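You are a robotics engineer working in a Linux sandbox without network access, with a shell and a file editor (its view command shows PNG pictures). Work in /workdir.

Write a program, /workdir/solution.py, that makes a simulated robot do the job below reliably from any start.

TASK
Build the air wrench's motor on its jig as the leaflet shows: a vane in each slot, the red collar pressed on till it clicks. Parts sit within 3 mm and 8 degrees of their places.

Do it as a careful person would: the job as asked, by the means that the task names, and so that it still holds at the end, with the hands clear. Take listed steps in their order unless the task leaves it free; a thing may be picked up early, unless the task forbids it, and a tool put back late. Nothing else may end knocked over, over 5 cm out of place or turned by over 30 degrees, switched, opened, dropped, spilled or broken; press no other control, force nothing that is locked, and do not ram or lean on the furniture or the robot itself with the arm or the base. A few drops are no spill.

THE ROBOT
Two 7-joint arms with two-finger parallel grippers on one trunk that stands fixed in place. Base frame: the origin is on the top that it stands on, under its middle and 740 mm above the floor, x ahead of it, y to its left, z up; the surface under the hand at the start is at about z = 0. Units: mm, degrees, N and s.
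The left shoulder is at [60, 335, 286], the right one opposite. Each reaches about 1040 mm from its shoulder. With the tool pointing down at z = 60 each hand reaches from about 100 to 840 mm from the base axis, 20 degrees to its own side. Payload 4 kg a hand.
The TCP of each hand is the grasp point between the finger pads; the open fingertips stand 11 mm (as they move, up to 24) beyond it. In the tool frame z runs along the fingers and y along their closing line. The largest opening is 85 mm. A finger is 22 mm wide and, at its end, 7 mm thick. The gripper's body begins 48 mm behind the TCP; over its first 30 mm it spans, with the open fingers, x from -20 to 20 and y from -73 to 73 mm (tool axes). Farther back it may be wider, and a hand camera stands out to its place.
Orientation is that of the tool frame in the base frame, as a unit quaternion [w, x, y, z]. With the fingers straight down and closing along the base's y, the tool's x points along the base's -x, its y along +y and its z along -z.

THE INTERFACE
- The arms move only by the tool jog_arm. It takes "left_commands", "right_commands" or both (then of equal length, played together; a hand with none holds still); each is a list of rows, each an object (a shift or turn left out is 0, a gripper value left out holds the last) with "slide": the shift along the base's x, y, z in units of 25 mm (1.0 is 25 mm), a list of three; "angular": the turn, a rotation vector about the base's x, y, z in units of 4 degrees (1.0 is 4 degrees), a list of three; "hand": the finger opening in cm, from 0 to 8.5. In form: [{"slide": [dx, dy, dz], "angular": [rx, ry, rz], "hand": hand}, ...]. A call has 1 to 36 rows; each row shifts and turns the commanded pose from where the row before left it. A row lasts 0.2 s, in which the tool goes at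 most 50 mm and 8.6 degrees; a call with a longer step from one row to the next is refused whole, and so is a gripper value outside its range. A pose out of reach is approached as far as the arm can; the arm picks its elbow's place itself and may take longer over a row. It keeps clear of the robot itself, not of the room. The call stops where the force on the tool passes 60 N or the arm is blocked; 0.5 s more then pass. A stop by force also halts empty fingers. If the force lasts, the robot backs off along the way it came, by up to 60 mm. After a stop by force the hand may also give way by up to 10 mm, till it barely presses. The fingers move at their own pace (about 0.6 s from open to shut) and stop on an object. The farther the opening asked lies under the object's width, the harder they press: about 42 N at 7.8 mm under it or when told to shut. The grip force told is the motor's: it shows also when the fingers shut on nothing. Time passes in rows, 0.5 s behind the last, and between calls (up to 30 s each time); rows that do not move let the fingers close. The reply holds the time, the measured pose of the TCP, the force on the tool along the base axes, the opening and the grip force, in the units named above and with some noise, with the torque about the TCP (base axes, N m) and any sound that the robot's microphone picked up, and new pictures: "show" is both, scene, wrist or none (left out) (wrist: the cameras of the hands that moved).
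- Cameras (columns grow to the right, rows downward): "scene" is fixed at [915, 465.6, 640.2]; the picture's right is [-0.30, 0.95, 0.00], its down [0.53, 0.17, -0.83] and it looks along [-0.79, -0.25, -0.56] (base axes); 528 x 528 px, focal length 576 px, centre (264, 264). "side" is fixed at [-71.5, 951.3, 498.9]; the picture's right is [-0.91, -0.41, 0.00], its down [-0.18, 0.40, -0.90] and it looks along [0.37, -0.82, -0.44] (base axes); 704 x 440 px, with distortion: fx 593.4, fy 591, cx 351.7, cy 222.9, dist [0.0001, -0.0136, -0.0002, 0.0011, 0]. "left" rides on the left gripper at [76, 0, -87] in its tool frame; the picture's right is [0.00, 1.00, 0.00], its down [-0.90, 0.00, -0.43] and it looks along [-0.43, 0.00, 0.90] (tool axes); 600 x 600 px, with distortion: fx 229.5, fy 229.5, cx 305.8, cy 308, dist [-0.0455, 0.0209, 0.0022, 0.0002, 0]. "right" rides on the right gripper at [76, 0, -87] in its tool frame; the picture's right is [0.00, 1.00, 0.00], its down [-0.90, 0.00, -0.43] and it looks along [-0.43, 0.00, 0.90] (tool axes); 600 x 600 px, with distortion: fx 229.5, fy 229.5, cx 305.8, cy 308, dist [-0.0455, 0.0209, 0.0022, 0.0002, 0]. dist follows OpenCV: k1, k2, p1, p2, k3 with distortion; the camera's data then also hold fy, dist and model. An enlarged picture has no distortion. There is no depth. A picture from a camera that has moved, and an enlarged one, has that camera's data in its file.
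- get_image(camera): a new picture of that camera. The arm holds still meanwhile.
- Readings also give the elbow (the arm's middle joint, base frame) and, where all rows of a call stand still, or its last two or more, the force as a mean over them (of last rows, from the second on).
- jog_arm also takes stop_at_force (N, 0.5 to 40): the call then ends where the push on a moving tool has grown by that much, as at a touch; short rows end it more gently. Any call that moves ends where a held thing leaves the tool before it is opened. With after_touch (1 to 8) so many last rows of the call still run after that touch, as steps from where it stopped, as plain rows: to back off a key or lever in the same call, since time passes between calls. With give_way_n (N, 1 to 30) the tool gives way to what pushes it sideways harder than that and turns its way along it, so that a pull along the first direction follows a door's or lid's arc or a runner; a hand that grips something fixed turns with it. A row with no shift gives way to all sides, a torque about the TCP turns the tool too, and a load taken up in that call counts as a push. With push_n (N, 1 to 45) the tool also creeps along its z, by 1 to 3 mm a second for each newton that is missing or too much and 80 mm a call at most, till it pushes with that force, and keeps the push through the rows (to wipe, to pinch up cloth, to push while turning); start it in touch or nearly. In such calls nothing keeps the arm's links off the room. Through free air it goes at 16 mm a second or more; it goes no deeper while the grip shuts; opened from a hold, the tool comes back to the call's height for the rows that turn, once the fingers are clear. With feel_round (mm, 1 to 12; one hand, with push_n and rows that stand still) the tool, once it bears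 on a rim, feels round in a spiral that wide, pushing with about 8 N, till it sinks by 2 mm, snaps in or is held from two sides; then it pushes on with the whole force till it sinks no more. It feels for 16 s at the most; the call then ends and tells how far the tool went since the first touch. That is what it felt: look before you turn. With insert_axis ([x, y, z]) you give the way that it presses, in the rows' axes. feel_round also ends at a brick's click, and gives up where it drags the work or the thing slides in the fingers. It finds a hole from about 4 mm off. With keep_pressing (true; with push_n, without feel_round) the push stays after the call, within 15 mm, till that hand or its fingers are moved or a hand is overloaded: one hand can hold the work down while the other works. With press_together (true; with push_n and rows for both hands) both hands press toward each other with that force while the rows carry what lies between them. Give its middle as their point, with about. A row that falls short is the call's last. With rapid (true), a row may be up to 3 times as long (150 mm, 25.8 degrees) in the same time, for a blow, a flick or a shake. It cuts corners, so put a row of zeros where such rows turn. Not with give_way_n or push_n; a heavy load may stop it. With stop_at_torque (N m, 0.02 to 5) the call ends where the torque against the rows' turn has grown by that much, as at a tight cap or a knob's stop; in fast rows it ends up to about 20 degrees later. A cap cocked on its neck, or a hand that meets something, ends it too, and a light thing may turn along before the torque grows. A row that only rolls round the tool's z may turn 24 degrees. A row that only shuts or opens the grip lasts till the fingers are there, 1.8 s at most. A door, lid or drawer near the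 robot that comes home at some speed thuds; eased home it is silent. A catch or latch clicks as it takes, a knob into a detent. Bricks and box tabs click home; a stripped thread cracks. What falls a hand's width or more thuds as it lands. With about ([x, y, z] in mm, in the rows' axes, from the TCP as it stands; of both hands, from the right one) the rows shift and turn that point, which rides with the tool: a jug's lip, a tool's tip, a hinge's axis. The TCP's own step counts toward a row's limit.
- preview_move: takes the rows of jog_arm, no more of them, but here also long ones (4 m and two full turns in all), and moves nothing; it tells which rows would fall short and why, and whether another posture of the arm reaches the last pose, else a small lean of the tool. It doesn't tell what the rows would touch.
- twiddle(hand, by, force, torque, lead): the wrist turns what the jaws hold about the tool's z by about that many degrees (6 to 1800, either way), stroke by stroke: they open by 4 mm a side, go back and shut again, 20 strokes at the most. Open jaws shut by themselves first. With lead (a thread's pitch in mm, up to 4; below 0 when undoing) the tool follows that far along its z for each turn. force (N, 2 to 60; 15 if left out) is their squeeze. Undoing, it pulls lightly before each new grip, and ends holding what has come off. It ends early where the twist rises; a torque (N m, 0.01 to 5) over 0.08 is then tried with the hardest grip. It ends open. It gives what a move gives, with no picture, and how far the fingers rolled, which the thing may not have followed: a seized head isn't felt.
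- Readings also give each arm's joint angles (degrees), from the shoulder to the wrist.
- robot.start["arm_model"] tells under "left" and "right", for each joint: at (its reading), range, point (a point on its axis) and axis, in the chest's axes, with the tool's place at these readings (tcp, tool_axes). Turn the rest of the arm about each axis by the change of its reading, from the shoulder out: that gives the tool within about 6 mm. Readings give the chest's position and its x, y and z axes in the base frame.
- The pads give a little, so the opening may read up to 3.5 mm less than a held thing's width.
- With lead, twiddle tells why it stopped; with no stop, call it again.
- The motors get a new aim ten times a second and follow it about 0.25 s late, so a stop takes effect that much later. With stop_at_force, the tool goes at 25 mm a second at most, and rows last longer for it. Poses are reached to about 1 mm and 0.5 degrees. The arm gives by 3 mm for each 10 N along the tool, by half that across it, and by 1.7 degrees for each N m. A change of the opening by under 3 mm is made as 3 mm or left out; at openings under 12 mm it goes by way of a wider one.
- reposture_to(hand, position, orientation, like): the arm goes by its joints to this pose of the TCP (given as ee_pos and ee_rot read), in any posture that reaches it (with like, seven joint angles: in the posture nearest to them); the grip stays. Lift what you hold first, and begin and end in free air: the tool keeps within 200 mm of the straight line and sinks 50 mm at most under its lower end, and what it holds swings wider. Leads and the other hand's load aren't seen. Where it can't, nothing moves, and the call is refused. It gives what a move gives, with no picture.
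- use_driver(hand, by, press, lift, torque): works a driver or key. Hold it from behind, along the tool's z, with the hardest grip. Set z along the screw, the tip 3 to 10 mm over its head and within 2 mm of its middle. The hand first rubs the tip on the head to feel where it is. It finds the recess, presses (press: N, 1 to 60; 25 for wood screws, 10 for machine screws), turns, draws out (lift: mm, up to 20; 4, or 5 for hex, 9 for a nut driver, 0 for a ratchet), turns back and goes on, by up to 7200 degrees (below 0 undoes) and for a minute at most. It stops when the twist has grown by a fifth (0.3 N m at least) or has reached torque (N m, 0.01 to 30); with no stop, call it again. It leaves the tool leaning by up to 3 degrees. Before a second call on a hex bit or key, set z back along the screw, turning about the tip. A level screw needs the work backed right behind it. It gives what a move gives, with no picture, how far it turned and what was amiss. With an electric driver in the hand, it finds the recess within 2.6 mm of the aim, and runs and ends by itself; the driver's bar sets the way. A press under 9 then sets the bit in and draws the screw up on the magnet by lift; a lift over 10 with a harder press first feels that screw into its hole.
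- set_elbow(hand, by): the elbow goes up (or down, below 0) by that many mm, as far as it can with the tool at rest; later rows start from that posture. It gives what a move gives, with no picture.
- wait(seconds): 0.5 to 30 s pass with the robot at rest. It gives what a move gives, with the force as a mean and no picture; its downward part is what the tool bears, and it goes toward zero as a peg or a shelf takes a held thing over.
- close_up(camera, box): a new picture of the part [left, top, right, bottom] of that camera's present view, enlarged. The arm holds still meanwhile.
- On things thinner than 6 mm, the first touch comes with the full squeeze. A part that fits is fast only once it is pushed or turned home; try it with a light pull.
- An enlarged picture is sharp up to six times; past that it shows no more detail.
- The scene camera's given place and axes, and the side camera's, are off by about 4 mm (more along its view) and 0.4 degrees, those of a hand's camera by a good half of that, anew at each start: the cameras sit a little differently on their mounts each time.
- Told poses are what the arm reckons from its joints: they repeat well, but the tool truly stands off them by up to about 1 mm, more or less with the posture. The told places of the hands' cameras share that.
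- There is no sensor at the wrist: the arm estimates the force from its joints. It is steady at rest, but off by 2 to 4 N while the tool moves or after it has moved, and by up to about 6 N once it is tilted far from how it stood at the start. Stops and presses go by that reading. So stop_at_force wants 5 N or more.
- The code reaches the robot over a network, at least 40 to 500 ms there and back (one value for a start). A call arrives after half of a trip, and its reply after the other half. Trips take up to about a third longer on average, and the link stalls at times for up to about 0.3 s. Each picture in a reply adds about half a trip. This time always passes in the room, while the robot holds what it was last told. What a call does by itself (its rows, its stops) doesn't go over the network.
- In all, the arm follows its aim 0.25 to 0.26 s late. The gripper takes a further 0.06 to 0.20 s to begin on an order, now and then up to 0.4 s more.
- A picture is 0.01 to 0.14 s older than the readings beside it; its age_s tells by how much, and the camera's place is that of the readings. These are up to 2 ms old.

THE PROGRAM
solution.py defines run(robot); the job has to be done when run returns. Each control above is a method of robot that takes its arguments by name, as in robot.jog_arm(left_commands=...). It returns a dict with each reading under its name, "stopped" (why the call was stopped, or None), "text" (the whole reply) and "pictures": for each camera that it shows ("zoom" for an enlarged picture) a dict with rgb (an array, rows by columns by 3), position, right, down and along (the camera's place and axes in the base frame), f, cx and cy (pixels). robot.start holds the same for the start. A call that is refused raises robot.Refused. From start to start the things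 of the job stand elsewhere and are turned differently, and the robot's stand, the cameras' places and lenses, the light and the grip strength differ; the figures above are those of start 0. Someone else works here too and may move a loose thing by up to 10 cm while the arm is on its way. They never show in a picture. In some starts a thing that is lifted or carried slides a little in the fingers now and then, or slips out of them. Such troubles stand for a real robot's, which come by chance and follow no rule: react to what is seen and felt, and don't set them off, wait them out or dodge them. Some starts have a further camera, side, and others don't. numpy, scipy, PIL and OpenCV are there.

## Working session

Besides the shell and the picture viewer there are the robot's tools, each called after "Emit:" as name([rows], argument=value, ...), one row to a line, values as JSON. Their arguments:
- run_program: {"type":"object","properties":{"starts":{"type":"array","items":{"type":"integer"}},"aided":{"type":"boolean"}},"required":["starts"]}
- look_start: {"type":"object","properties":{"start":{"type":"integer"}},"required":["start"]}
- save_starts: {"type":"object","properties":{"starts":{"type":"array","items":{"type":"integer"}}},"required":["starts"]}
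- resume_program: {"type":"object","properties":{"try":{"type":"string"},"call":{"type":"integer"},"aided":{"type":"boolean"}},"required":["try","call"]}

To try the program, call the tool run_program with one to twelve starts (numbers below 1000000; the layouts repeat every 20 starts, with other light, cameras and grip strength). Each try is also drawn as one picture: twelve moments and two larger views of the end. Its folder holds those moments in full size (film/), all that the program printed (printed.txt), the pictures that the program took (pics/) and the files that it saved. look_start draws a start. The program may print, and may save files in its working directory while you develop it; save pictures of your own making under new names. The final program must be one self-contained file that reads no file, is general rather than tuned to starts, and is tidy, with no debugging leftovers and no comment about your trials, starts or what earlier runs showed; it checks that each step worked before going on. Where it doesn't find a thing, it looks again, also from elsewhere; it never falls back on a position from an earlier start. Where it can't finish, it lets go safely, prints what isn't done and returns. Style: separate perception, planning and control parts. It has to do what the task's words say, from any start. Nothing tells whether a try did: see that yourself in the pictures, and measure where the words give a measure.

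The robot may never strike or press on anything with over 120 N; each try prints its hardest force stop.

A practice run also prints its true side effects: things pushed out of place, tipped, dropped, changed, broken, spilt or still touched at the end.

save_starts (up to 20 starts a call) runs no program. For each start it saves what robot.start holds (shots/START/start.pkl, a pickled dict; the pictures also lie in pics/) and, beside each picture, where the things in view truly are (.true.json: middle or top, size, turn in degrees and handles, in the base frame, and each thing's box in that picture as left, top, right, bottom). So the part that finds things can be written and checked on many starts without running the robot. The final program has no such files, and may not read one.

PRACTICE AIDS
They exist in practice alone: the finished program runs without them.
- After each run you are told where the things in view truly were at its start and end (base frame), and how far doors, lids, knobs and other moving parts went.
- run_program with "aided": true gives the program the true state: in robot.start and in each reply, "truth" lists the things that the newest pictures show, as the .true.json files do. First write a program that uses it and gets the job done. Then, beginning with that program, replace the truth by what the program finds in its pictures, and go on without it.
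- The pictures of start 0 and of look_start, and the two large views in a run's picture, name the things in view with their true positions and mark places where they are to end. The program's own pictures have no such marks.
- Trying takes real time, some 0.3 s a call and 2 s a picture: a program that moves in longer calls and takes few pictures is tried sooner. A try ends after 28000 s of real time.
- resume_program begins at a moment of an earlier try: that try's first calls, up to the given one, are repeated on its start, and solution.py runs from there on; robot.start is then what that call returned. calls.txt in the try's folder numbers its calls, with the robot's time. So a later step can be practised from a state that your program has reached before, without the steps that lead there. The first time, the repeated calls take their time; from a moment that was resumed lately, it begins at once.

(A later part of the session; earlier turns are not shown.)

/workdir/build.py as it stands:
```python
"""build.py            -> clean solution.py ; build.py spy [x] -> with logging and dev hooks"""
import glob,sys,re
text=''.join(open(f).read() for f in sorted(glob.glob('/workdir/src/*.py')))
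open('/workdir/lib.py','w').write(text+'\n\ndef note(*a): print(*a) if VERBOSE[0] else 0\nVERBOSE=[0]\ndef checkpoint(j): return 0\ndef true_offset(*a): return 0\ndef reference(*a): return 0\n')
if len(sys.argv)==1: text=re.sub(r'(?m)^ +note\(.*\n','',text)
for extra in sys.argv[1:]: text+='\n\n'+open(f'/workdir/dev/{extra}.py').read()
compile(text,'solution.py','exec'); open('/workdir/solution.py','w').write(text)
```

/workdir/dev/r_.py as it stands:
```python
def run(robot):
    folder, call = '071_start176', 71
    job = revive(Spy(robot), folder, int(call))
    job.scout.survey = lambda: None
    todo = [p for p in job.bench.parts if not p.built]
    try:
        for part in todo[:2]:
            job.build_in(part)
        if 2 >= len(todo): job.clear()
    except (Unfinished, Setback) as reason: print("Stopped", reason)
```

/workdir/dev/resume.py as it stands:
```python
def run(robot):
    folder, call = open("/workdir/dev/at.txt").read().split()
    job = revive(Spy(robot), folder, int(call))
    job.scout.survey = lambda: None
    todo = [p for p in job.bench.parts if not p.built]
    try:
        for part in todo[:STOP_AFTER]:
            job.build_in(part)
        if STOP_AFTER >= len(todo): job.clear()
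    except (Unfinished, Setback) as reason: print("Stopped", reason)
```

View /workdir/v/a.png

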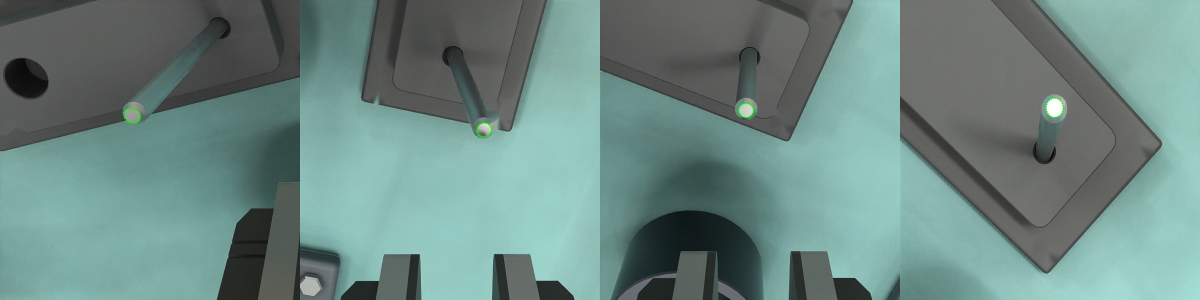

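```bash
cd /workdir && cat res.sh && wc -l src/*
```

```text
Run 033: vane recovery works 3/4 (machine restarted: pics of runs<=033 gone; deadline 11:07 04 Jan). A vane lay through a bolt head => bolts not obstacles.
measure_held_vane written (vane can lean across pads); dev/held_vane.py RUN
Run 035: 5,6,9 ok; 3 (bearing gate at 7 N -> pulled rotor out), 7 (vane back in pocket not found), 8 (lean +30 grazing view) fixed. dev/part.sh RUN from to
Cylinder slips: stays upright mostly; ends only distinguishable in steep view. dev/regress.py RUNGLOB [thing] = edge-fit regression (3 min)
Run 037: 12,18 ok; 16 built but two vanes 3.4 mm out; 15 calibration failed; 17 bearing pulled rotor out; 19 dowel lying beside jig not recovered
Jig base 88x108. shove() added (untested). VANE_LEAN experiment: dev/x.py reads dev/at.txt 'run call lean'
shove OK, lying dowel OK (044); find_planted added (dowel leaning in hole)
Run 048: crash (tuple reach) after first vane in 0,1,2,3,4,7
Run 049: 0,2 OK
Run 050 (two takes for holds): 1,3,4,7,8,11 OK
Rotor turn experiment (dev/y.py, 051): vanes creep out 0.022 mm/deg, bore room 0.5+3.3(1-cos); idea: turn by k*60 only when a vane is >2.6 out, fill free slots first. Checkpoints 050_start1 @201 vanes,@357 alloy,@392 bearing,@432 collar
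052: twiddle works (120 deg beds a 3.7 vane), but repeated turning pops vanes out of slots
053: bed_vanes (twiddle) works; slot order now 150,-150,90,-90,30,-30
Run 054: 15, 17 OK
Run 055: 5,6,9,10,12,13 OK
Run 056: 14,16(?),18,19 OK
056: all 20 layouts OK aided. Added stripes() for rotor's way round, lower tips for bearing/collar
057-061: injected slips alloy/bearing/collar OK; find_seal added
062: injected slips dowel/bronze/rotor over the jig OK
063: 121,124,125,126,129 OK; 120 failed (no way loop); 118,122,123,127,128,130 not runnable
#!/bin/bash
# res.sh RUN CALL [parts]
cd /workdir; sed -e "s/folder, call = .*/folder, call = '$1', $2/" -e "s/STOP_AFTER/${3:-99}/g" dev/resume.py > dev/r_.py; python3 build.py spy r_
   154 src/10_head.py
   110 src/11_shapes.py
   121 src/20_view.py
   125 src/21_patterns.py
   359 src/22_edges.py
    45 src/23_finding.py
   207 src/24_fallen.py
   119 src/30_room.py
   518 src/31_plans.py
   277 src/40_arm.py
   285 src/41_scout.py
   361 src/42_job.py
  2681 total
```

```bash
cd /workdir && ls | head -50 && ls runs 2>/dev/null | tail -5
```

```text
build.py
dev
explore.py
geo.py
lib.py
pics
res.sh
runs
sheet.py
shots
slips.sh
solution.py
src
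start0
v
071_start163
071_start172
071_start176
071_start178
072_start176
```

```bash
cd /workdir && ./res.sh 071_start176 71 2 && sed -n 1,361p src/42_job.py
```

```text
# ======================================================================================
# Control: the job
# ======================================================================================

class Job:
    TRIES = 20
    NUDGES = ((0, 0), (0, 0), (0.7, 0), (-0.7, 0), (0, 0.7), (0, -0.7))    # in the tool's x and y, after each miss
    PAST_GATE = 4.5
    PRESSING_FORCE = 50.0
    SHAFT_GAP = 15.5      # the opening with which the fingers press beside the shaft

    def __init__(self, robot):
        self.crew = Crew(robot)
        self.bench, self.scout = self.crew.bench, Scout(self.crew)
        # What went wrong with the present part: bad tool poses, counts of mishaps, and where it was lost.
        self.shunned, self.misses, self.last_seen = [], Counter(), None

    def do(self):
        self.scout.survey()
        for part in self.bench.parts:
            self.build_in(part)

    def build_in(self, part):
        self.shunned, self.misses = [], Counter()
        for arm in self.crew.arms.values():
            arm.clicked = False
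        for _ in range(self.TRIES):
            note("==", part.kind.name, part.angle, checkpoint(self))
            try:
                if part.pose is None:
                    self.find(part)
                if not part.inserted:
                    self.bring(part)
                if part.inserted:
                    self.secure(self.crew.arms[self.crew.busy], part)
                    part.built = True
                    return
            except Setback as setback:
                print(f"{part.kind.name}: {setback}")
                note("SETBACK", setback)
                self.take_stock(part)
        raise Unfinished(f"the {part.kind.name} won't go in")

    def lose(self, part, where):
        part.pose, part.inserted, self.last_seen = None, False, where
        self.misses["lost"] += 1

    def find(self, part):
        """Looks for a part that is lost. A push fit may turn out to be started in its seat."""
        self.misses["search"] += 1
        self.scout.search(part.kind.middle(self.last_seen), fell=self.misses["slip"] > 0 or self.misses["lost"] > 1,
                          mistaken=self.misses["search"] % 4 == 0)
        if part.kind is CYLINDER and part.fallen and part.pose[:3, 2] @ self.last_seen[:3, 2] < 0:
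            part.pose = CYLINDER.turned_over(part.pose)    # its ends look alike from the side
        part.inserted = (part.kind.pressed and not part.fallen and self.bench.off_seat(part, part.pose) < 2.5
                         and part.pose[2, 3] < mouth_of(part.kind) - 2)

    def take_stock(self, part):
        """After a setback: if the part has left the fingers, makes out where to look for it first."""
        arm = self.crew.holder()
        if arm is None or arm.grips(arm.load_width):
            return
        where, arm.load = arm.pose @ arm.held, None
        self.misses["slip"] += 1
        if self.bench.off_seat(part, where) < 5 and not part.kind.pressed:
            part.pose, part.inserted = where, True
        elif part.fallen or apart(where, part.pose) > (80 if part.kind in (DOWEL, VANE) else 30):    # a pocket catches these
            self.lose(part, where)
        arm.grip(arm.load_width + RELEASE_GAP)

    @contextmanager
    def making_for(self, arm, tool):
        """If the moves in this block don't get through, the tool pose isn't planned for again."""
        try:
            yield
        except Setback:
            if arm.load is None or arm.grips(arm.load_width):
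                self.shunned.append((arm.side, tool))
            raise

    def planner(self, part, arm=None):
        reaches = self.crew.reaches if arm is None else {arm.side: arm.reach}
        return Planner(self.bench, part, reaches, self.crew.busy, self.shunned)

    def plan_onward(self, arm, to_motor):
        """The best way on for the part as it sits in the fingers, or None."""
        return self.planner(arm.load, arm).from_hand(Grasp(arm.pose @ arm.held, arm.held, arm.load_width), to_motor)

    def bring(self, part):
        """Takes the part into the motor or, if it can't go there as it is held, to where it can be taken better."""
        arm = self.crew.holder() or self.take(part)
        ready = self.misses["gate"] < 5 if part.kind is DOWEL else self.misses["gate"] < 3 and not part.fallen
        plan = self.plan_onward(arm, to_motor=True) if ready else None
        if plan is None:
            self.put_down(arm)
            self.misses["gate"] = 0
        else:
            self.insert(arm, plan)

    def secure(self, arm, part):
        """Presses the part home if it is a push fit, and makes sure that it sits as it should."""
        there = not part.kind.pressed or self.press_home(arm, part)
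        pose = self.scout.check_seat(arm, part, fell=self.misses["slip"] > 0) if there else None
        if pose is None:
            self.lose(part, self.bench.seat(part))
            raise Setback("it isn't in the motor")
        part.pose = pose
        if not is_home(part.kind, pose):
            part.inserted, part.pose = False, upright(origin(pose), heading(pose))
            raise Setback("it stands proud")
        if part.kind is VANE and self.bench.off_seat(part, pose) > LEEWAY and self.misses["bedding"] < 2:
            self.misses["bedding"] += 1
            self.bed_vanes(arm)

    def bed_vanes(self, arm):
        """If a vane stands too far out of its slot, turns the rotor by its shaft till the bore has pushed it in."""
        by = bedding_turn(self.scout.check_vanes(arm))
        if not by:
            return
        tool = pressing_pose(self.bench, self.bench.part(ROTOR), ROTOR.width, arm.reach, arm.aim)
        tool = raised(tool, DOWEL.top + 1.5 - ROTOR.top)
        self.crew.travel(arm, raised(tool, 20), ROTOR.width + RELEASE_GAP)
        tool[:2, 3] = self.scout.sight(arm, "shaft")[:2, 3]
        arm.glide(raised(tool, 9))
        turned = arm.twiddle(by) if arm.feel_along(straight(arm.aim, tool, 2)) else 0.0
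        if abs(wrapped(turned, ROTOR.period)) >= 6:    # it has stuck between two slots
            turned += arm.twiddle(-np.fmod(turned, ROTOR.period))
        note("bedded", by, turned)
        self.bench.turn_rotor(ROTOR.period * round(turned / ROTOR.period))
        arm.rise(TRAVEL_HEIGHT)
        self.scout.check_vanes(arm)

    def take(self, part):
        """Picks the part up, if possible so that it can go straight into the motor. Gives the arm that has it."""
        plan = self.planner(part).from_bench() if self.misses["grasp"] < 3 else None
        if plan is None:
            self.shunned, self.misses["grasp"] = [], 0
            self.shove(part)
            raise Setback("there is no way to take it")
        note("plan", plan.side, round(plan.cost, 1), "lean", round(180 - tilt_of(plan.grasp.tool)), round(180 - tilt_of(plan.place)), "width", plan.grasp.width, plan.opening, "goal", origin(plan.goal), round(tilt_of(plan.goal)))
        arm, grasp = self.crew.use(plan.side), plan.grasp
        with self.making_for(arm, grasp.tool):
            self.crew.travel(arm, hover_over(part.kind, grasp, plan.opening), plan.opening)
            if not self.crew.could_carry(arm, part, plan):
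                raise Setback("the arm couldn't carry it from there")
        if not part.fallen:
            pose = self.scout.confirm(arm, part)
            if pose is None:
                self.lose(part, part.pose)
                raise Setback("it isn't where it was")
            if angle_between(pose, part.pose) > 12:
                part.pose = pose
                raise Setback("it is turned another way")
            grasp = replace(grasp, pose=pose)
        part.pose = grasp.pose
        with self.making_for(arm, grasp.tool):
            self.close_on(arm, part, grasp, plan.opening)
        arm.load, arm.held, arm.load_width = part, grasp.held.copy(), grasp.width
        arm.held[[0, 2], 3] = (inverse(arm.pose) @ part.pose)[[0, 2], 3]
        note("ref", reference(self, arm))
        arm.rise(arm.shape().at(arm.aim).bottom + 20)
        return arm

    def shove(self, part):
        """Pushes a fallen part to where there is more room around it. It has to be looked for afterwards."""
        push = self.planner(part).shove() if part.fallen else None
        self.lose(part, part.pose)
        if push is not None:
            side, start, end = push
            note("shove", side, origin(start), origin(end))
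            arm = self.crew.use(side)
            self.crew.travel(arm, raised(start, 25), 0)
            arm.feel_along(straight(arm.aim, start, 3) + straight(start, end, 5))
            self.last_seen = shift(*(origin(arm.pose) - origin(start))[:2]) @ self.last_seen
            arm.rise(TRAVEL_HEIGHT)

    def close_on(self, arm, part, grasp, opening):
        """Comes down around the part and shuts the fingers. For a thin one they first feel for what it lies on."""
        tool, thin = grasp.tool, part.fallen and part.kind in (DOWEL, VANE)
        advance = gripper_shape(opening).at(tool).bottom - gripper_shape(grasp.width).at(tool).bottom    # as they shut
        near, lowest = raised(tool, 3), raised(tool, -(advance + 2.5) * thin)
        self.misses["grasp"] += 1
        arm.glide(raised(hover_over(part.kind, grasp, opening), 6 - HOVER))
        touched = not arm.feel_along(straight(arm.aim, near, 4) + straight(near, lowest, 1))
        if touched or thin:
            note("touch", touched, "at", arm.pose[2, 3] - tool[2, 3], "advance", advance)
            if arm.pose[2, 3] > tool[2, 3] + 1.5:
                self.lose(part, part.pose)
                raise Setback("the fingers met something on their way down")
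            arm.jog([raised(arm.pose, advance + 0.3)])
        arm.grip(0)
        if not arm.grips(grasp.width):
            arm.grip(opening)
            self.lose(part, part.pose)
            raise Setback("the fingers didn't close on it")
        self.misses["grasp"] = self.misses["search"] = 0

    def put_down(self, arm):
        """Puts the part on a free spot of the bench, upright if possible, to be taken anew."""
        part, plan = arm.load, self.plan_onward(arm, to_motor=False)
        if plan is None:
            raise Unfinished(f"there is no place to put the {part.kind.name} down")
        note("put down", origin(plan.goal), round(tilt_of(plan.goal)), "lean", round(180 - tilt_of(plan.place)))
        with self.making_for(arm, plan.place):
            self.crew.travel(arm, raised(plan.place, 14))
        self.lower(arm, raised(plan.goal, -5))
        note("lowered", origin(arm.pose @ arm.held), origin(plan.goal))
        if part.kind is ROTOR and part.fallen and tilt_of(plan.goal) < 3 and (arm.pose @ arm.held)[2, 3] > 7:
            arm.held = arm.held @ END_FOR_END
            arm.rise(20)
            raise Setback("its long end is down")
        if part.kind.period == 360 and abs(tilt_of(plan.goal) - 90) < 3 and tilt_of(plan.place) < 160:
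            self.regrip(arm, plan.goal)
            return
        self.let_go(arm, upright(origin(plan.goal), heading(plan.goal)))
        if tilt_of(plan.goal) > 3:
            self.lose(part, plan.goal)

    def regrip(self, arm, pose):
        """Takes a new, upright hold of a round part that rests on its rim. The fingers keep it from rolling away."""
        part, arm.load = arm.load, None
        tool = pointing_down(part.kind.middle(pose) + [0, 0, tip_reach(arm.load_width) - 4], heading(arm.aim))
        self.lose(part, pose)
        arm.grip(arm.load_width + 6)
        arm.glide(tool, 4)
        arm.grip(0)
        if not arm.grips(arm.load_width):
            raise Setback("it has rolled out from between the fingers")
        part.pose, arm.load, arm.held = pose, part, inverse(tool) @ pose

    def insert(self, arm, plan):
        """Takes the part in the fingers down into the motor and lets it go."""
        part, kind = arm.load, arm.load.kind
        tool = lookouts(self.bench, arm.reach, kind, plan.goal, arm.held)[(self.misses["look"] + self.misses["gate"]) % 4]
        self.misses["look"] += 1
        with self.making_for(arm, plan.place):
            self.crew.travel(arm, raised(tool, 16))
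            from_above = self.scout.view_of_load(arm)
            arm.glide(tool)
        self.scout.check_hold(arm, [from_above])
        plan = self.plan_onward(arm, to_motor=True)
        if plan is None or angle_between(plan.place, arm.aim) > 25:
            raise Setback("it has slid in the fingers and needs another way in")
        goal = plan.goal
        way = gates(self.bench, part, goal, {mark: self.scout.sight(arm, mark) for mark in MARKS[kind]})
        self.misses["look"] -= 1
        arm.glide(raised(way[0], (arm.aim @ arm.held)[2, 3] - way[0][2, 3]) @ inverse(arm.held), 20)
        for number, gate in enumerate(way):
            self.pass_gate(arm, number, gate, goal[2, 3])
        last = raised(way[-1], goal[2, 3] - way[-1][2, 3])
        if not kind.pressed:
            self.set_down(arm, last, 1.5 if goal[2, 3] < kind.seat + 1 else 0.0)
        note("lowered", origin(arm.pose @ arm.held), origin(last))
        self.let_go(arm, last)
        part.inserted = True

    def lower(self, arm, pose, force=Arm.TOUCH):
        """Takes the part in the fingers down to this pose, unless that needs more than the force."""
        tool = pose @ inverse(arm.held)
        if arm.aim[2, 3] > tool[2, 3] + 0.3:
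            sideways = length((origin(tool) - origin(arm.aim))[:2])
            near = blend(tool, arm.aim, min(1.0, 3.0 / apart(tool, arm.aim)))
            arm.feel_along(straight(arm.aim, near, 1.5 if sideways > 1.5 else 4) + straight(near, tool, 0.8), force)

    def pass_gate(self, arm, name, gate, lowest):
        """Takes the part through one narrow place, and makes sure that it is through."""
        nudge = self.NUDGES[self.misses[name] % len(self.NUDGES)]
        gate = shift(*(nudge[0] * direction(heading(arm.aim) + 180) + nudge[1] * direction(heading(arm.aim) + 90))) @ gate
        kind, above, below = arm.load.kind, (arm.aim @ arm.held)[2, 3] - gate[2, 3], gate[2, 3] - lowest
        # It lines up early, for the dowel is loose in its hole and easiest to set upright from high up.
        for height in [above - 8] * int(above > 13) + [2]:
            self.lower(arm, raised(gate, height))
        # What goes on the shaft gets its whole push before it is judged: drawn back, it might take the rotor along.
        pushes = [(self.PAST_GATE, 1.8, Arm.TOUCH)] * int(self.PAST_GATE <= below and kind not in (BEARING, COLLAR))
        crosswise = kind is DOWEL and tilt_of(arm.held) < 155    # a push would squeeze it out of the fingertips
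        for depth, enough, force in pushes + [(below, 1.0, 2 * Arm.TOUCH)] * (kind.pressed and not crosswise):
            self.lower(arm, raised(gate, -depth), force)
            if self.highest_edge(arm) > gate[2, 3] - enough:
                self.misses.update([name, "gate"])
                self.draw_out(arm)
                raise Setback("it didn't go in")

    def highest_edge(self, arm):
        """The height of the held part's underside. A wide one swings in the fingers before anything is felt."""
        if arm.load.kind.period != 360 and not arm.load.fallen:
            return (arm.pose @ arm.held)[2, 3]
        pose = self.scout.check_hold(arm)
        return pose[2, 3] + min(PIN_OFFSET, arm.load.kind.width / 2) * np.sin(np.radians(tilt_of(pose)))

    def set_down(self, arm, pose, beyond):
        """Lowers the part to this pose, or up to beyond it till it touches."""
        self.lower(arm, raised(pose, -beyond))
        if self.highest_edge(arm) > pose[2, 3] + 1.5:
            arm.feel_round()
            note("felt", origin(arm.pose @ arm.held), origin(pose))
            if self.highest_edge(arm) > pose[2, 3] + 1.5:
                self.misses["gate"] += 1
                self.draw_out(arm)
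                raise Setback("it sticks on its way down")

    def let_go(self, arm, pose):
        arm.load.pose, arm.load = pose, None
        arm.grip(arm.load_width + RELEASE_GAP)
        arm.rise(TRAVEL_HEIGHT)

    def draw_out(self, arm):
        """Sets the part upright and lifts it clear."""
        pose = arm.aim @ arm.held
        level = upright(origin(pose) + [0, 0, 3], heading(pose))
        arm.follow(straight(arm.aim, level @ inverse(arm.held), 1))
        arm.rise(TRAVEL_HEIGHT - 6)

    def press_home(self, arm, part):
        """Presses a part down to its seat with the fingertips. Tells whether they found it started there."""
        kind = part.kind
        opening = 0.0 if kind is DOWEL else self.SHAFT_GAP
        home = pressing_pose(self.bench, part, opening, arm.reach, arm.aim @ turn(z=70 * self.misses["press"]))
        self.crew.travel(arm, raised(home, TRAVEL_HEIGHT - kind.top), opening)
        if kind is not DOWEL:
            home[:2, 3] = self.scout.sight(arm, "shaft")[:2, 3]
        arm.glide(raised(home, TRAVEL_HEIGHT - 4 - kind.top))
        touched = not arm.feel_along(straight(arm.aim, raised(home, -3), 1.5))
        note("touch", arm.pose[2, 3] - home[2, 3])
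        started = touched and kind.seat + arm.pose[2, 3] - home[2, 3] < mouth_of(kind) - 0.7
        lowest = home[2, 3] - 3
        proud = arm.press(self.PRESSING_FORCE, lowest, lowest if kind is COLLAR else home[2, 3] + 1) - home[2, 3] if started else -3
        note("pressed", proud, arm.clicked)
        arm.rise(TRAVEL_HEIGHT)
        if proud > LEEWAY or (kind is COLLAR and started and not arm.clicked):
            self.misses["press"] += 1
            raise Setback("it isn't home yet")
        return proud > -3

    def clear(self):
        """Takes the hands away, after putting down what they still hold."""
        arm = self.crew.holder()
        if arm is not None:
            try:
                self.put_down(arm)
            except (Setback, Unfinished) as reason:
                print(f"Setting it down where it is: {reason}.")
        if arm is not None and arm.load is not None:
            arm.feel_along(straight(arm.aim, raised(arm.aim, -arm.shape().at(arm.aim).bottom), 4))
            self.let_go(arm, arm.pose @ arm.held)
        for arm in self.crew.arms.values():
            if not arm.parked:
                self.crew.park(arm)


def run(robot):
    job = Job(robot)
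    for step in (job.do, job.clear):
        try:
            step()
        except Exception as reason:    # whatever stops the job, the hands are still to be cleared
            print(f"Stopped: {reason}.")
            note(__import__("traceback").format_exc())
    left = [part.kind.name for part in job.bench.parts if not part.built]
    print("Not built in: " + ", ".join(left) + "." if left else "The motor is built.")
```

Emit:
resume_program(try="071_start176", call=71, aided=true)

```text
start 176: the program ran to its end; ended at 267 s after 111 calls; force stops 0; side effects: vm dowel is still touched; picture: runs/073_start176/film.png
truly, at the start (base frame, mm): long dowel middle [315.0, 160.0, 54.0], turned -90.0 degrees; bronze end plate middle [29.0, -106.0, 8.0], turned -81.0 degrees; slotted rotor middle [244.0, 307.0, 40.0], turned 84.0 degrees; motor cylinder middle [217.0, 146.0, 24.0], turned 70.0 degrees; fibre vane middle [200.0, -110.0, 30.0], turned -90.0 degrees; fibre vane middle [200.0, -140.0, 30.0], turned -90.0 degrees; fibre vane middle [200.0, -170.0, 30.0], turned -90.0 degrees; fibre vane middle [200.0, -200.0, 30.0], turned -90.0 degrees; fibre vane middle [200.0, -230.0, 30.0], turned -90.0 degrees; fibre vane middle [200.0, -260.0, 30.0], turned -90.0 degrees; alloy end plate middle [111.0, 43.0, 6.0], turned 133.0 degrees; rotor bearing middle [135.0, -220.0, 4.0], turned 144.0 degrees; snap collar middle [391.0, -255.0, 5.0], turned 24.0 degrees; leaflet middle [500.0, 42.0, 133.0], turned -96.0 degrees; tool oil tin middle [607.0, -550.0, 55.0], turned -76.0 degrees
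truly, at the end (base frame, mm): long dowel middle [265.0, 8.0, 158.0], turned -64.0 degrees; bronze end plate middle [29.0, -106.0, 8.0], turned -81.0 degrees; slotted rotor middle [244.0, 307.0, 40.0], turned 84.0 degrees; motor cylinder middle [217.0, 146.0, 24.0], turned 70.0 degrees; fibre vane middle [200.0, -110.0, 30.0], turned -90.0 degrees; fibre vane middle [200.0, -140.0, 30.0], turned -90.0 degrees; fibre vane middle [200.0, -170.0, 30.0], turned -90.0 degrees; fibre vane middle [200.0, -200.0, 30.0], turned -90.0 degrees; fibre vane middle [200.0, -230.0, 30.0], turned -90.0 degrees; fibre vane middle [200.0, -260.0, 30.0], turned -90.0 degrees; alloy end plate middle [111.0, 43.0, 6.0], turned 133.0 degrees; rotor bearing middle [135.0, -220.0, 4.0], turned 144.0 degrees; snap collar middle [391.0, -255.0, 5.0], turned 24.0 degrees; leaflet middle [500.0, 42.0, 133.0], turned -96.0 degrees
dowel: can't see how it sits in the fingers
dowel: it didn't go in
dowel: the right arm didn't get through: out of reach
dowel: can't see how it sits in the fingers
dowel: it didn't go in
dowel: can't see how it sits in the fingers
dowel: the right arm didn't get through: out of reach
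dowel: it didn't go in
dowel: it didn't go in
dowel: it didn't go in
Stopped there is no place to put the dowel down
```

```bash
cd /workdir && cut -c1-210 runs/073_start176/log.txt | head -190
```

```text
== dowel 0.0 @71 cpu 1 
  #72 close_up ['pics/090_zoom.png']
  #74 t115.5 r n17   [319.1, 139.7, 155.7] F [-2.4, 0.1, 1.2] g 0.1 w 14.0 q [59, 38, -3, 80, 2, 61, 40]  
  #75 close_up ['pics/094_zoom.png']
  #77 t119.2 r n11   [296.3, 151.7, 155.9] F [0.0, 1.1, 0.4] g 0.1 w 14.0 q [74, 39, 18, 81, -12, 62, -32]  
  #78 close_up ['pics/097_zoom.png']
  #80 t121.2 r n3   [258.9, 107.9, 156.0] F [-0.7, 0.5, -0.4] g 0.0 w 14.0 q [73, 32, 12, 93, -8, 56, -16]  
  #81 close_up ['pics/100_zoom.png']
planted (array([313.79, 158.67,   8.3 ]), np.float64(5.23905534001957), ([0.8, 0.9, -0.1], 5))
plan right 0.2 lean 10 15 width 5.0 19.0 goal [267.86  10.25  14.  ] 0
  #83 t138.2 r n5  1.9 [325.1, 162.1, 154.2] F [-0.4, 0.7, -0.1] g 0.1 w 18.7 q [82, 40, 27, 83, -10, 56, -51]  
  #84 t139.2 r n1   [324.8, 162.7, 140.0] F [-0.7, 1.5, 1.0] g 0.1 w 18.7 q [82, 41, 26, 84, -10, 54, -51]  
  #86 t141.0 r n4   [324.5, 162.3, 132.5] F [-0.2, 1.4, 0.7] g 0.0 w 18.7 q [82, 41, 26, 84, -11, 53, -51]  
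  #87 t145.2 r n17 {'stop_at_force': 7.0}  [324.9, 162.7, 86.0] F [-0.6, 1.2, 0.9] g 0.0 w 18.7 q [81, 45, 25, 87, -12, 46, -51]  
touch False at -2.98 advance 0.13
  #88 t146.1 r n1   [324.9, 162.8, 86.3] F [-0.5, 1.3, 0.8] g 0.0 w 18.7 q [81, 45, 25, 87, -12, 46, -51]  
  #89 t147.5 r n1  0.0 [325.3, 162.0, 86.3] F [-0.9, -0.1, 1.7] g 36.3 w 4.7 q [81, 45, 25, 86, -12, 47, -51]  
ref None
  #90 t149.1 r n4   [324.7, 162.9, 106.3] F [-0.6, 1.9, -0.2] g 36.5 w 4.7 q [81, 43, 25, 86, -11, 49, -51]  
  #92 t152.8 r n12   [233.5, 7.0, 137.7] F [-0.3, 3.4, 0.9] g 36.4 w 4.7 q [99, 21, 34, 124, 0, 30, -63]  
  #93 close_up ['pics/114_zoom.png']
  #94 t154.9 r n5   [234.2, 6.6, 121.5] F [-1.0, 1.5, 2.0] g 36.9 w 4.7 q [98, 23, 33, 125, -1, 27, -62]  
  #95 close_up ['pics/117_zoom.png']
hold [-21.56   1.19  65.58] moved [ 3.53 -1.54 -9.22] [0.7  1.09 0.12] fit 0.29 true ([-2.1, 0.9, 9.4], 2) tilt 0.99
SETBACK can't see how it sits in the fingers
== dowel 0.0 @95 cpu 16 dow(-16,-3,89 y15 t2)
  #97 t157.4 r n3   [223.6, 5.4, 137.7] F [1.0, -0.1, 1.1] g 36.4 w 4.7 q [103, 21, 37, 124, -1, 30, -64]  
  #98 close_up ['pics/120_zoom.png']
  #99 t159.6 r n5   [223.9, 5.7, 121.7] F [-1.7, 2.2, 1.6] g 37.2 w 4.7 q [101, 23, 35, 126, -2, 27, -62]  
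  #100 close_up ['pics/122_zoom.png']
hold [-19.82   0.25  68.25] moved [ 5.27 -2.48 -6.55] [1.32 3.39 0.14] fit 0.59 true ([-1.9, 1.5, 7.3], 2) tilt 3.44
  #101 close_up ['pics/123_zoom.png']
mark jig [ 0.26 -0.04  0.  ] -0.03 fit 0.97
  #102 t162.9 r n6   [274.1, 8.2, 121.0] F [-1.0, 1.7, 0.5] g 37.0 w 4.7 q [92, 27, 35, 117, -9, 36, -63]  
  #103 t164.9 r n6 {'stop_at_force': 7.0}  [274.2, 8.2, 113.4] F [-1.1, 1.7, 1.4] g 37.0 w 4.7 q [91, 28, 34, 117, -10, 34, -63]  
  #104 t166.4 r n6 {'stop_at_force': 7.0}  [273.7, 7.4, 108.6] F [0.1, 2.8, 1.8] g 36.9 w 4.7 q [90, 29, 34, 118, -10, 33, -63] stopped in row 4 (right hand): TOUCH 
  #105 t167.7 r n7 {'stop_at_force': 7.0}  [273.9, 7.7, 108.5] F [0.7, 1.8, 1.4] g 36.9 w 4.7 q [90, 29, 34, 118, -10, 33, -63] stopped in row 2 (right hand): TOUCH 
  #106 close_up ['pics/129_zoom.png']
hold [-15.72   0.11  55.17] moved [  4.1   -0.14 -13.09] [-0.35  1.76 -0.11] fit 0.59 true ([-4.9, 1.9, 20.7], 3) tilt 1.72
  #107 t170.1 r n4   [275.6, 7.5, 111.2] F [-1.0, 1.3, 0.9] g 36.7 w 4.7 q [88, 28, 33, 117, -11, 34, -60]  
  #108 t172.5 r n8   [275.5, 7.4, 179.1] F [-0.7, 2.5, -0.5] g 36.9 w 4.7 q [92, 20, 36, 112, -5, 46, -65]  
SETBACK it didn't go in
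== dowel 0.0 @108 cpu 17 dow(23,-1,147 y-0 t4)
  #110 t174.4 r n3   [246.6, 11.9, 114.8] F [-0.3, 2.6, 2.0] g 37.0 w 4.7 q [92, 27, 32, 118, -9, 35, -66]  
  #111 close_up ['pics/135_zoom.png']
  #112 t176.6 r n5   [247.4, 13.3, 108.2] F [-1.6, -1.3, 20.8] g 37.0 w 4.7 q [91, 28, 31, 118, -10, 34, -65]  
  #113 t178.0 r n3   [247.5, 13.1, 103.1] F [0.4, -3.3, 30.0] g 36.4 w 4.7 q [91, 28, 31, 119, -10, 32, -66]  
SETBACK the right arm didn't get through: out of reach
== dowel 0.0 @113 cpu 18 dow(-5,5,76 y-0 t6)
  #115 t180.4 r n6   [260.7, 11.4, 103.1] F [-1.1, 1.3, -0.2] g 35.8 w 4.4 q [96, 34, 42, 114, -18, 42, -87]  
  #116 t182.0 r n4   [262.8, 12.1, 115.6] F [-0.2, 2.3, -0.2] g 36.1 w 4.4 q [96, 32, 42, 113, -17, 43, -86]  
  #117 close_up ['pics/142_zoom.png']
  #118 t184.2 r n5   [262.9, 12.4, 99.6] F [0.2, 1.5, 1.4] g 35.7 w 4.4 q [95, 34, 41, 114, -18, 41, -86]  
  #119 close_up ['pics/144_zoom.png']
hold [-13.7    0.77  50.37] moved [ 2.02  0.65 -4.8 ] [-0.52  1.72 -0.13] fit 0.45 true ([-5.8, 1.1, 18.0], 14) tilt 1.61
SETBACK can't see how it sits in the fingers
== dowel 0.0 @119 cpu 18 dow(11,9,75 y-22 t14)
  #121 t187.0 r n4   [241.5, 30.8, 115.8] F [0.9, 2.1, -0.3] g 35.4 w 4.4 q [99, 33, 42, 111, -17, 45, -90]  
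  #122 close_up ['pics/147_zoom.png']
  #123 t189.2 r n5   [241.1, 30.7, 99.3] F [-0.7, 0.4, 1.6] g 35.8 w 4.4 q [98, 35, 40, 112, -18, 42, -90]  
  #124 close_up ['pics/149_zoom.png']
hold [-18.04  -0.13  45.82] moved [-2.32 -0.24 -9.35] [-0.04 -5.86  0.16] fit 0.56 true ([-6.5, 1.3, 21.2], 14) tilt 6.07
  #125 close_up ['pics/150_zoom.png']
mark jig [ 0.04 -0.02  0.  ] -0.03 fit 0.96
  #126 t192.2 r n5   [271.1, 5.2, 100.5] F [-0.7, 2.2, 2.0] g 36.1 w 4.7 q [100, 36, 44, 113, -14, 42, -91]  
  #127 t193.6 r n6 {'stop_at_force': 7.0}  [271.4, 5.7, 99.3] F [-0.8, 1.2, 1.7] g 35.8 w 4.7 q [99, 36, 44, 113, -14, 42, -91] stopped in row 3 (right hand): TOUCH 
  #128 t194.9 r n8 {'stop_at_force': 7.0}  [271.6, 5.6, 99.2] F [-0.2, 2.4, 0.7] g 37.2 w 4.7 q [99, 36, 44, 113, -14, 42, -91] stopped in row 3 (right hand): TOUCH 
  #129 t196.1 r n10 {'stop_at_force': 7.0}  [271.6, 5.7, 99.2] F [0.7, 0.2, 0.0] g 36.6 w 4.7 q [99, 36, 44, 113, -14, 42, -91] stopped in row 2 (right hand): TOUCH 
  #130 close_up ['pics/156_zoom.png']
hold [-16.65   0.05  43.93] moved [ 1.39  0.17 -1.89] [-0.08  1.16 -0.06] fit 0.64 true ([-9.6, 1.5, 21.7], 15) tilt 1.01
  #131 t198.4 r n4   [272.0, 4.7, 101.8] F [0.4, 2.1, -0.4] g 36.3 w 4.7 q [99, 36, 44, 113, -14, 42, -90]  
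  #132 t200.7 r n8   [271.0, 4.2, 168.9] F [-0.4, 1.2, -1.4] g 36.2 w 4.7 q [103, 28, 49, 109, -8, 52, -93]  
SETBACK it didn't go in
== dowel 0.0 @132 cpu 20 dow(20,1,145 y-31 t16)
  #134 t202.9 r n4   [232.5, 37.9, 105.1] F [0.0, 1.7, 0.3] g 36.3 w 4.7 q [104, 37, 43, 109, -14, 46, -97]  
  #135 t204.4 set_elbow 18.58 [232.8, 38.2, 105.1] q [95, 34, 30, 109, -3, 44, -108] 
  #136 close_up ['pics/163_zoom.png']
  #137 t206.7 r n5   [232.5, 37.7, 88.6] F [0.4, 0.7, -0.5] g 36.7 w 4.7 q [95, 36, 29, 110, -4, 42, -108]  
  #138 close_up ['pics/165_zoom.png']
hold [-16.82   0.4   44.26] moved [-0.17  0.35  0.33] [-0.24 -0.16 -0.06] fit 0.46 true ([-9.3, 1.3, 21.9], 16) tilt 0.38
SETBACK can't see how it sits in the fingers
== dowel 0.0 @138 cpu 20 dow(-19,34,64 y-31 t16)
  #140 t209.5 r n4   [249.7, 23.7, 104.9] F [-1.6, 2.7, -0.6] g 36.0 w 4.7 q [93, 33, 30, 110, -2, 43, -106]  
  #141 close_up ['pics/168_zoom.png']
  #142 t211.7 r n5   [251.1, 23.5, 101.9] F [0.0, -4.7, 31.3] g 36.0 w 4.7 q [92, 33, 29, 111, -3, 42, -105]  
  #143 t213.2 r n4   [253.8, 20.9, 89.6] F [6.6, -10.1, 32.5] g 36.3 w 4.4 q [92, 34, 29, 112, -3, 39, -105]  
SETBACK the right arm didn't get through: out of reach
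== dowel 0.0 @143 cpu 20 dow(3,16,76 y-30 t25)
  #145 t216.6 r n10   [256.9, 9.8, 92.1] F [-1.5, 1.2, 0.5] g 36.0 w 4.4 q [75, 25, 11, 126, 15, 18, -60]  
  #146 t218.2 r n4   [261.9, 5.9, 105.1] F [-1.5, 0.3, -0.5] g 35.7 w 4.4 q [73, 23, 9, 125, 14, 21, -58]  
  #147 close_up ['pics/175_zoom.png']
  #148 t220.3 r n5   [262.2, 6.4, 88.9] F [-0.1, 1.3, 0.5] g 36.1 w 4.4 q [74, 26, 10, 126, 14, 18, -59]  
  #149 close_up ['pics/177_zoom.png']
hold [-15.9    1.28  45.35] moved [0.75 1.23 1.42] [-0.62  1.45 -0.19] fit 0.68 true ([-5.1, 0.5, 8.0], 39) tilt 1.65
  #150 close_up ['pics/178_zoom.png']
mark jig [ 0.25 -0.28  0.  ] -0.01 fit 0.96
  #151 t223.2 r n4   [272.9, 11.3, 89.2] F [-1.8, -0.9, -0.3] g 36.3 w 4.4 q [68, 26, 6, 124, 13, 20, -55]  
  #152 t225.1 r n6 {'stop_at_force': 7.0}  [274.4, 11.7, 80.0] F [-1.0, 0.7, 0.5] g 36.1 w 4.4 q [68, 28, 6, 124, 13, 18, -55]  
  #153 t226.8 r n5 {'stop_at_force': 7.0}  [274.5, 11.8, 77.0] F [0.3, 0.2, 1.2] g 35.9 w 4.4 q [68, 28, 6, 124, 13, 18, -54] stopped in row 5 (right hand): TOUCH 
  #154 close_up ['pics/183_zoom.png']
hold [-15.84   1.64  45.83] moved [0.06 0.36 0.48] [-0.17  0.22 -0.05] fit 0.67 true ([-5.1, 0.6, 7.9], 41) tilt 0.48
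  #155 t229.0 r n4   [274.4, 11.6, 79.5] F [0.3, 0.3, 1.2] g 36.3 w 4.4 q [67, 28, 5, 124, 12, 18, -54]  
  #156 t231.8 r n10   [274.0, 10.8, 170.7] F [-0.6, 2.1, -1.1] g 36.1 w 4.4 q [64, 16, 2, 118, 10, 36, -50]  
SETBACK it didn't go in
== dowel 0.0 @156 cpu 22 dow(21,-2,160 y26 t41)
  #158 t233.9 r n4   [236.1, -2.3, 106.3] F [0.8, 2.0, 0.4] g 36.3 w 4.4 q [72, 21, 6, 128, 15, 21, -62]  
  #159 close_up ['pics/188_zoom.png']
  #160 t236.0 r n5   [236.1, -2.3, 90.3] F [-0.4, 1.6, 1.7] g 35.7 w 4.4 q [73, 24, 7, 129, 16, 17, -62]  
  #161 close_up ['pics/190_zoom.png']
hold [-16.18   1.31  44.58] moved [-0.33 -0.33 -1.25] [ 0.05 -0.94  0.05] fit 0.65 true ([-5.2, 1.1, 9.3], 41) tilt 0.79
  #162 close_up ['pics/191_zoom.png']
mark jig [0.11 0.08 0.  ] -0.02 fit 0.93
  #163 t239.2 r n5   [272.9, 11.5, 90.4] F [-1.5, 1.6, 0.9] g 36.0 w 4.4 q [68, 26, 5, 124, 16, 19, -58]  
  #164 t241.1 r n6 {'stop_at_force': 7.0}  [272.9, 11.1, 82.8] F [-0.8, 1.0, 2.8] g 36.3 w 4.4 q [68, 27, 6, 125, 16, 18, -58]  
  #165 t242.9 r n5 {'stop_at_force': 7.0}  [272.8, 11.1, 79.6] F [-0.2, 0.4, 2.2] g 36.1 w 4.4 q [68, 27, 6, 125, 16, 17, -58]  
  #166 t244.5 r n5 {'stop_at_force': 7.0}  [273.1, 11.1, 77.1] F [0.6, 1.1, 1.7] g 35.9 w 4.4 q [68, 28, 6, 125, 16, 17, -58] stopped in row 4 (right hand): TOUCH 
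  #167 close_up ['pics/197_zoom.png']
hold [-15.65   1.34  45.69] moved [0.53 0.03 1.11] [ 0.02  1.01 -0.04] fit 0.63 true ([-4.8, 0.4, 8.2], 41) tilt 0.7
  #168 t246.6 r n3   [272.9, 11.0, 80.6] F [-0.1, 1.2, 0.7] g 36.3 w 4.4 q [67, 27, 5, 125, 16, 17, -58]  
  #169 t249.3 r n10   [273.3, 11.3, 169.7] F [-1.3, 0.3, 0.9] g 36.3 w 4.4 q [64, 16, 1, 118, 11, 36, -52]  
SETBACK it didn't go in
== dowel 0.0 @169 cpu 23 dow(20,-2,159 y26 t41)
  #171 t251.4 r n4   [226.6, -5.4, 107.2] F [-0.5, 2.4, 0.5] g 36.3 w 4.4 q [73, 21, 5, 129, 18, 21, -65]  
  #172 close_up ['pics/203_zoom.png']
  #173 t253.6 r n5   [225.8, -5.1, 89.7] F [-0.4, 1.2, 2.1] g 36.0 w 4.4 q [74, 23, 6, 130, 18, 18, -67]  
  #174 close_up ['pics/205_zoom.png']
hold [-15.89   1.28  44.43] moved [-0.24 -0.06 -1.26] [ 0.02 -0.77  0.04] fit 0.64 true ([-5.0, 1.3, 9.0], 41) tilt 0.54
  #175 close_up ['pics/206_zoom.png']
mark jig [0.1  0.15 0.  ] -0.05 fit 0.95
  #176 t256.9 r n6   [273.1, 11.2, 89.8] F [-1.7, 1.8, -0.5] g 36.1 w 4.4 q [66, 26, 3, 124, 17, 20, -59]  
  #177 t258.9 r n6 {'stop_at_force': 7.0}  [273.2, 10.7, 82.5] F [-0.4, 1.1, 0.3] g 36.0 w 4.4 q [66, 27, 4, 125, 18, 18, -60]  
  #178 t260.7 r n5 {'stop_at_force': 7.0}  [273.5, 10.5, 78.8] F [0.5, 2.4, 2.0] g 36.2 w 4.4 q [66, 28, 4, 125, 18, 17, -60]  
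  #179 t262.1 r n5 {'stop_at_force': 7.0}  [273.4, 10.5, 76.9] F [-0.9, 1.1, 3.7] g 36.3 w 4.4 q [66, 28, 4, 125, 18, 17, -60] stopped in row 3 (right hand): TOUCH 
  #180 close_up ['pics/211_zoom.png']
hold [-15.47   1.19  45.7 ] moved [ 0.43 -0.09  1.28] [ 0.17  0.97 -0.01] fit 0.61 true ([-5.2, 0.7, 7.9], 41) tilt 0.82
  #181 t264.4 r n4   [274.0, 11.1, 80.2] F [-0.5, 1.3, 0.4] g 36.2 w 4.4 q [65, 28, 3, 124, 17, 18, -59]  
  #182 t267.1 r n10   [273.8, 10.9, 169.4] F [0.3, 1.1, 0.0] g 36.1 w 4.4 q [61, 16, -2, 117, 12, 37, -53]  
SETBACK it didn't go in
== dowel 0.0 @182 cpu 24 dow(20,-2,158 y26 t42)
```

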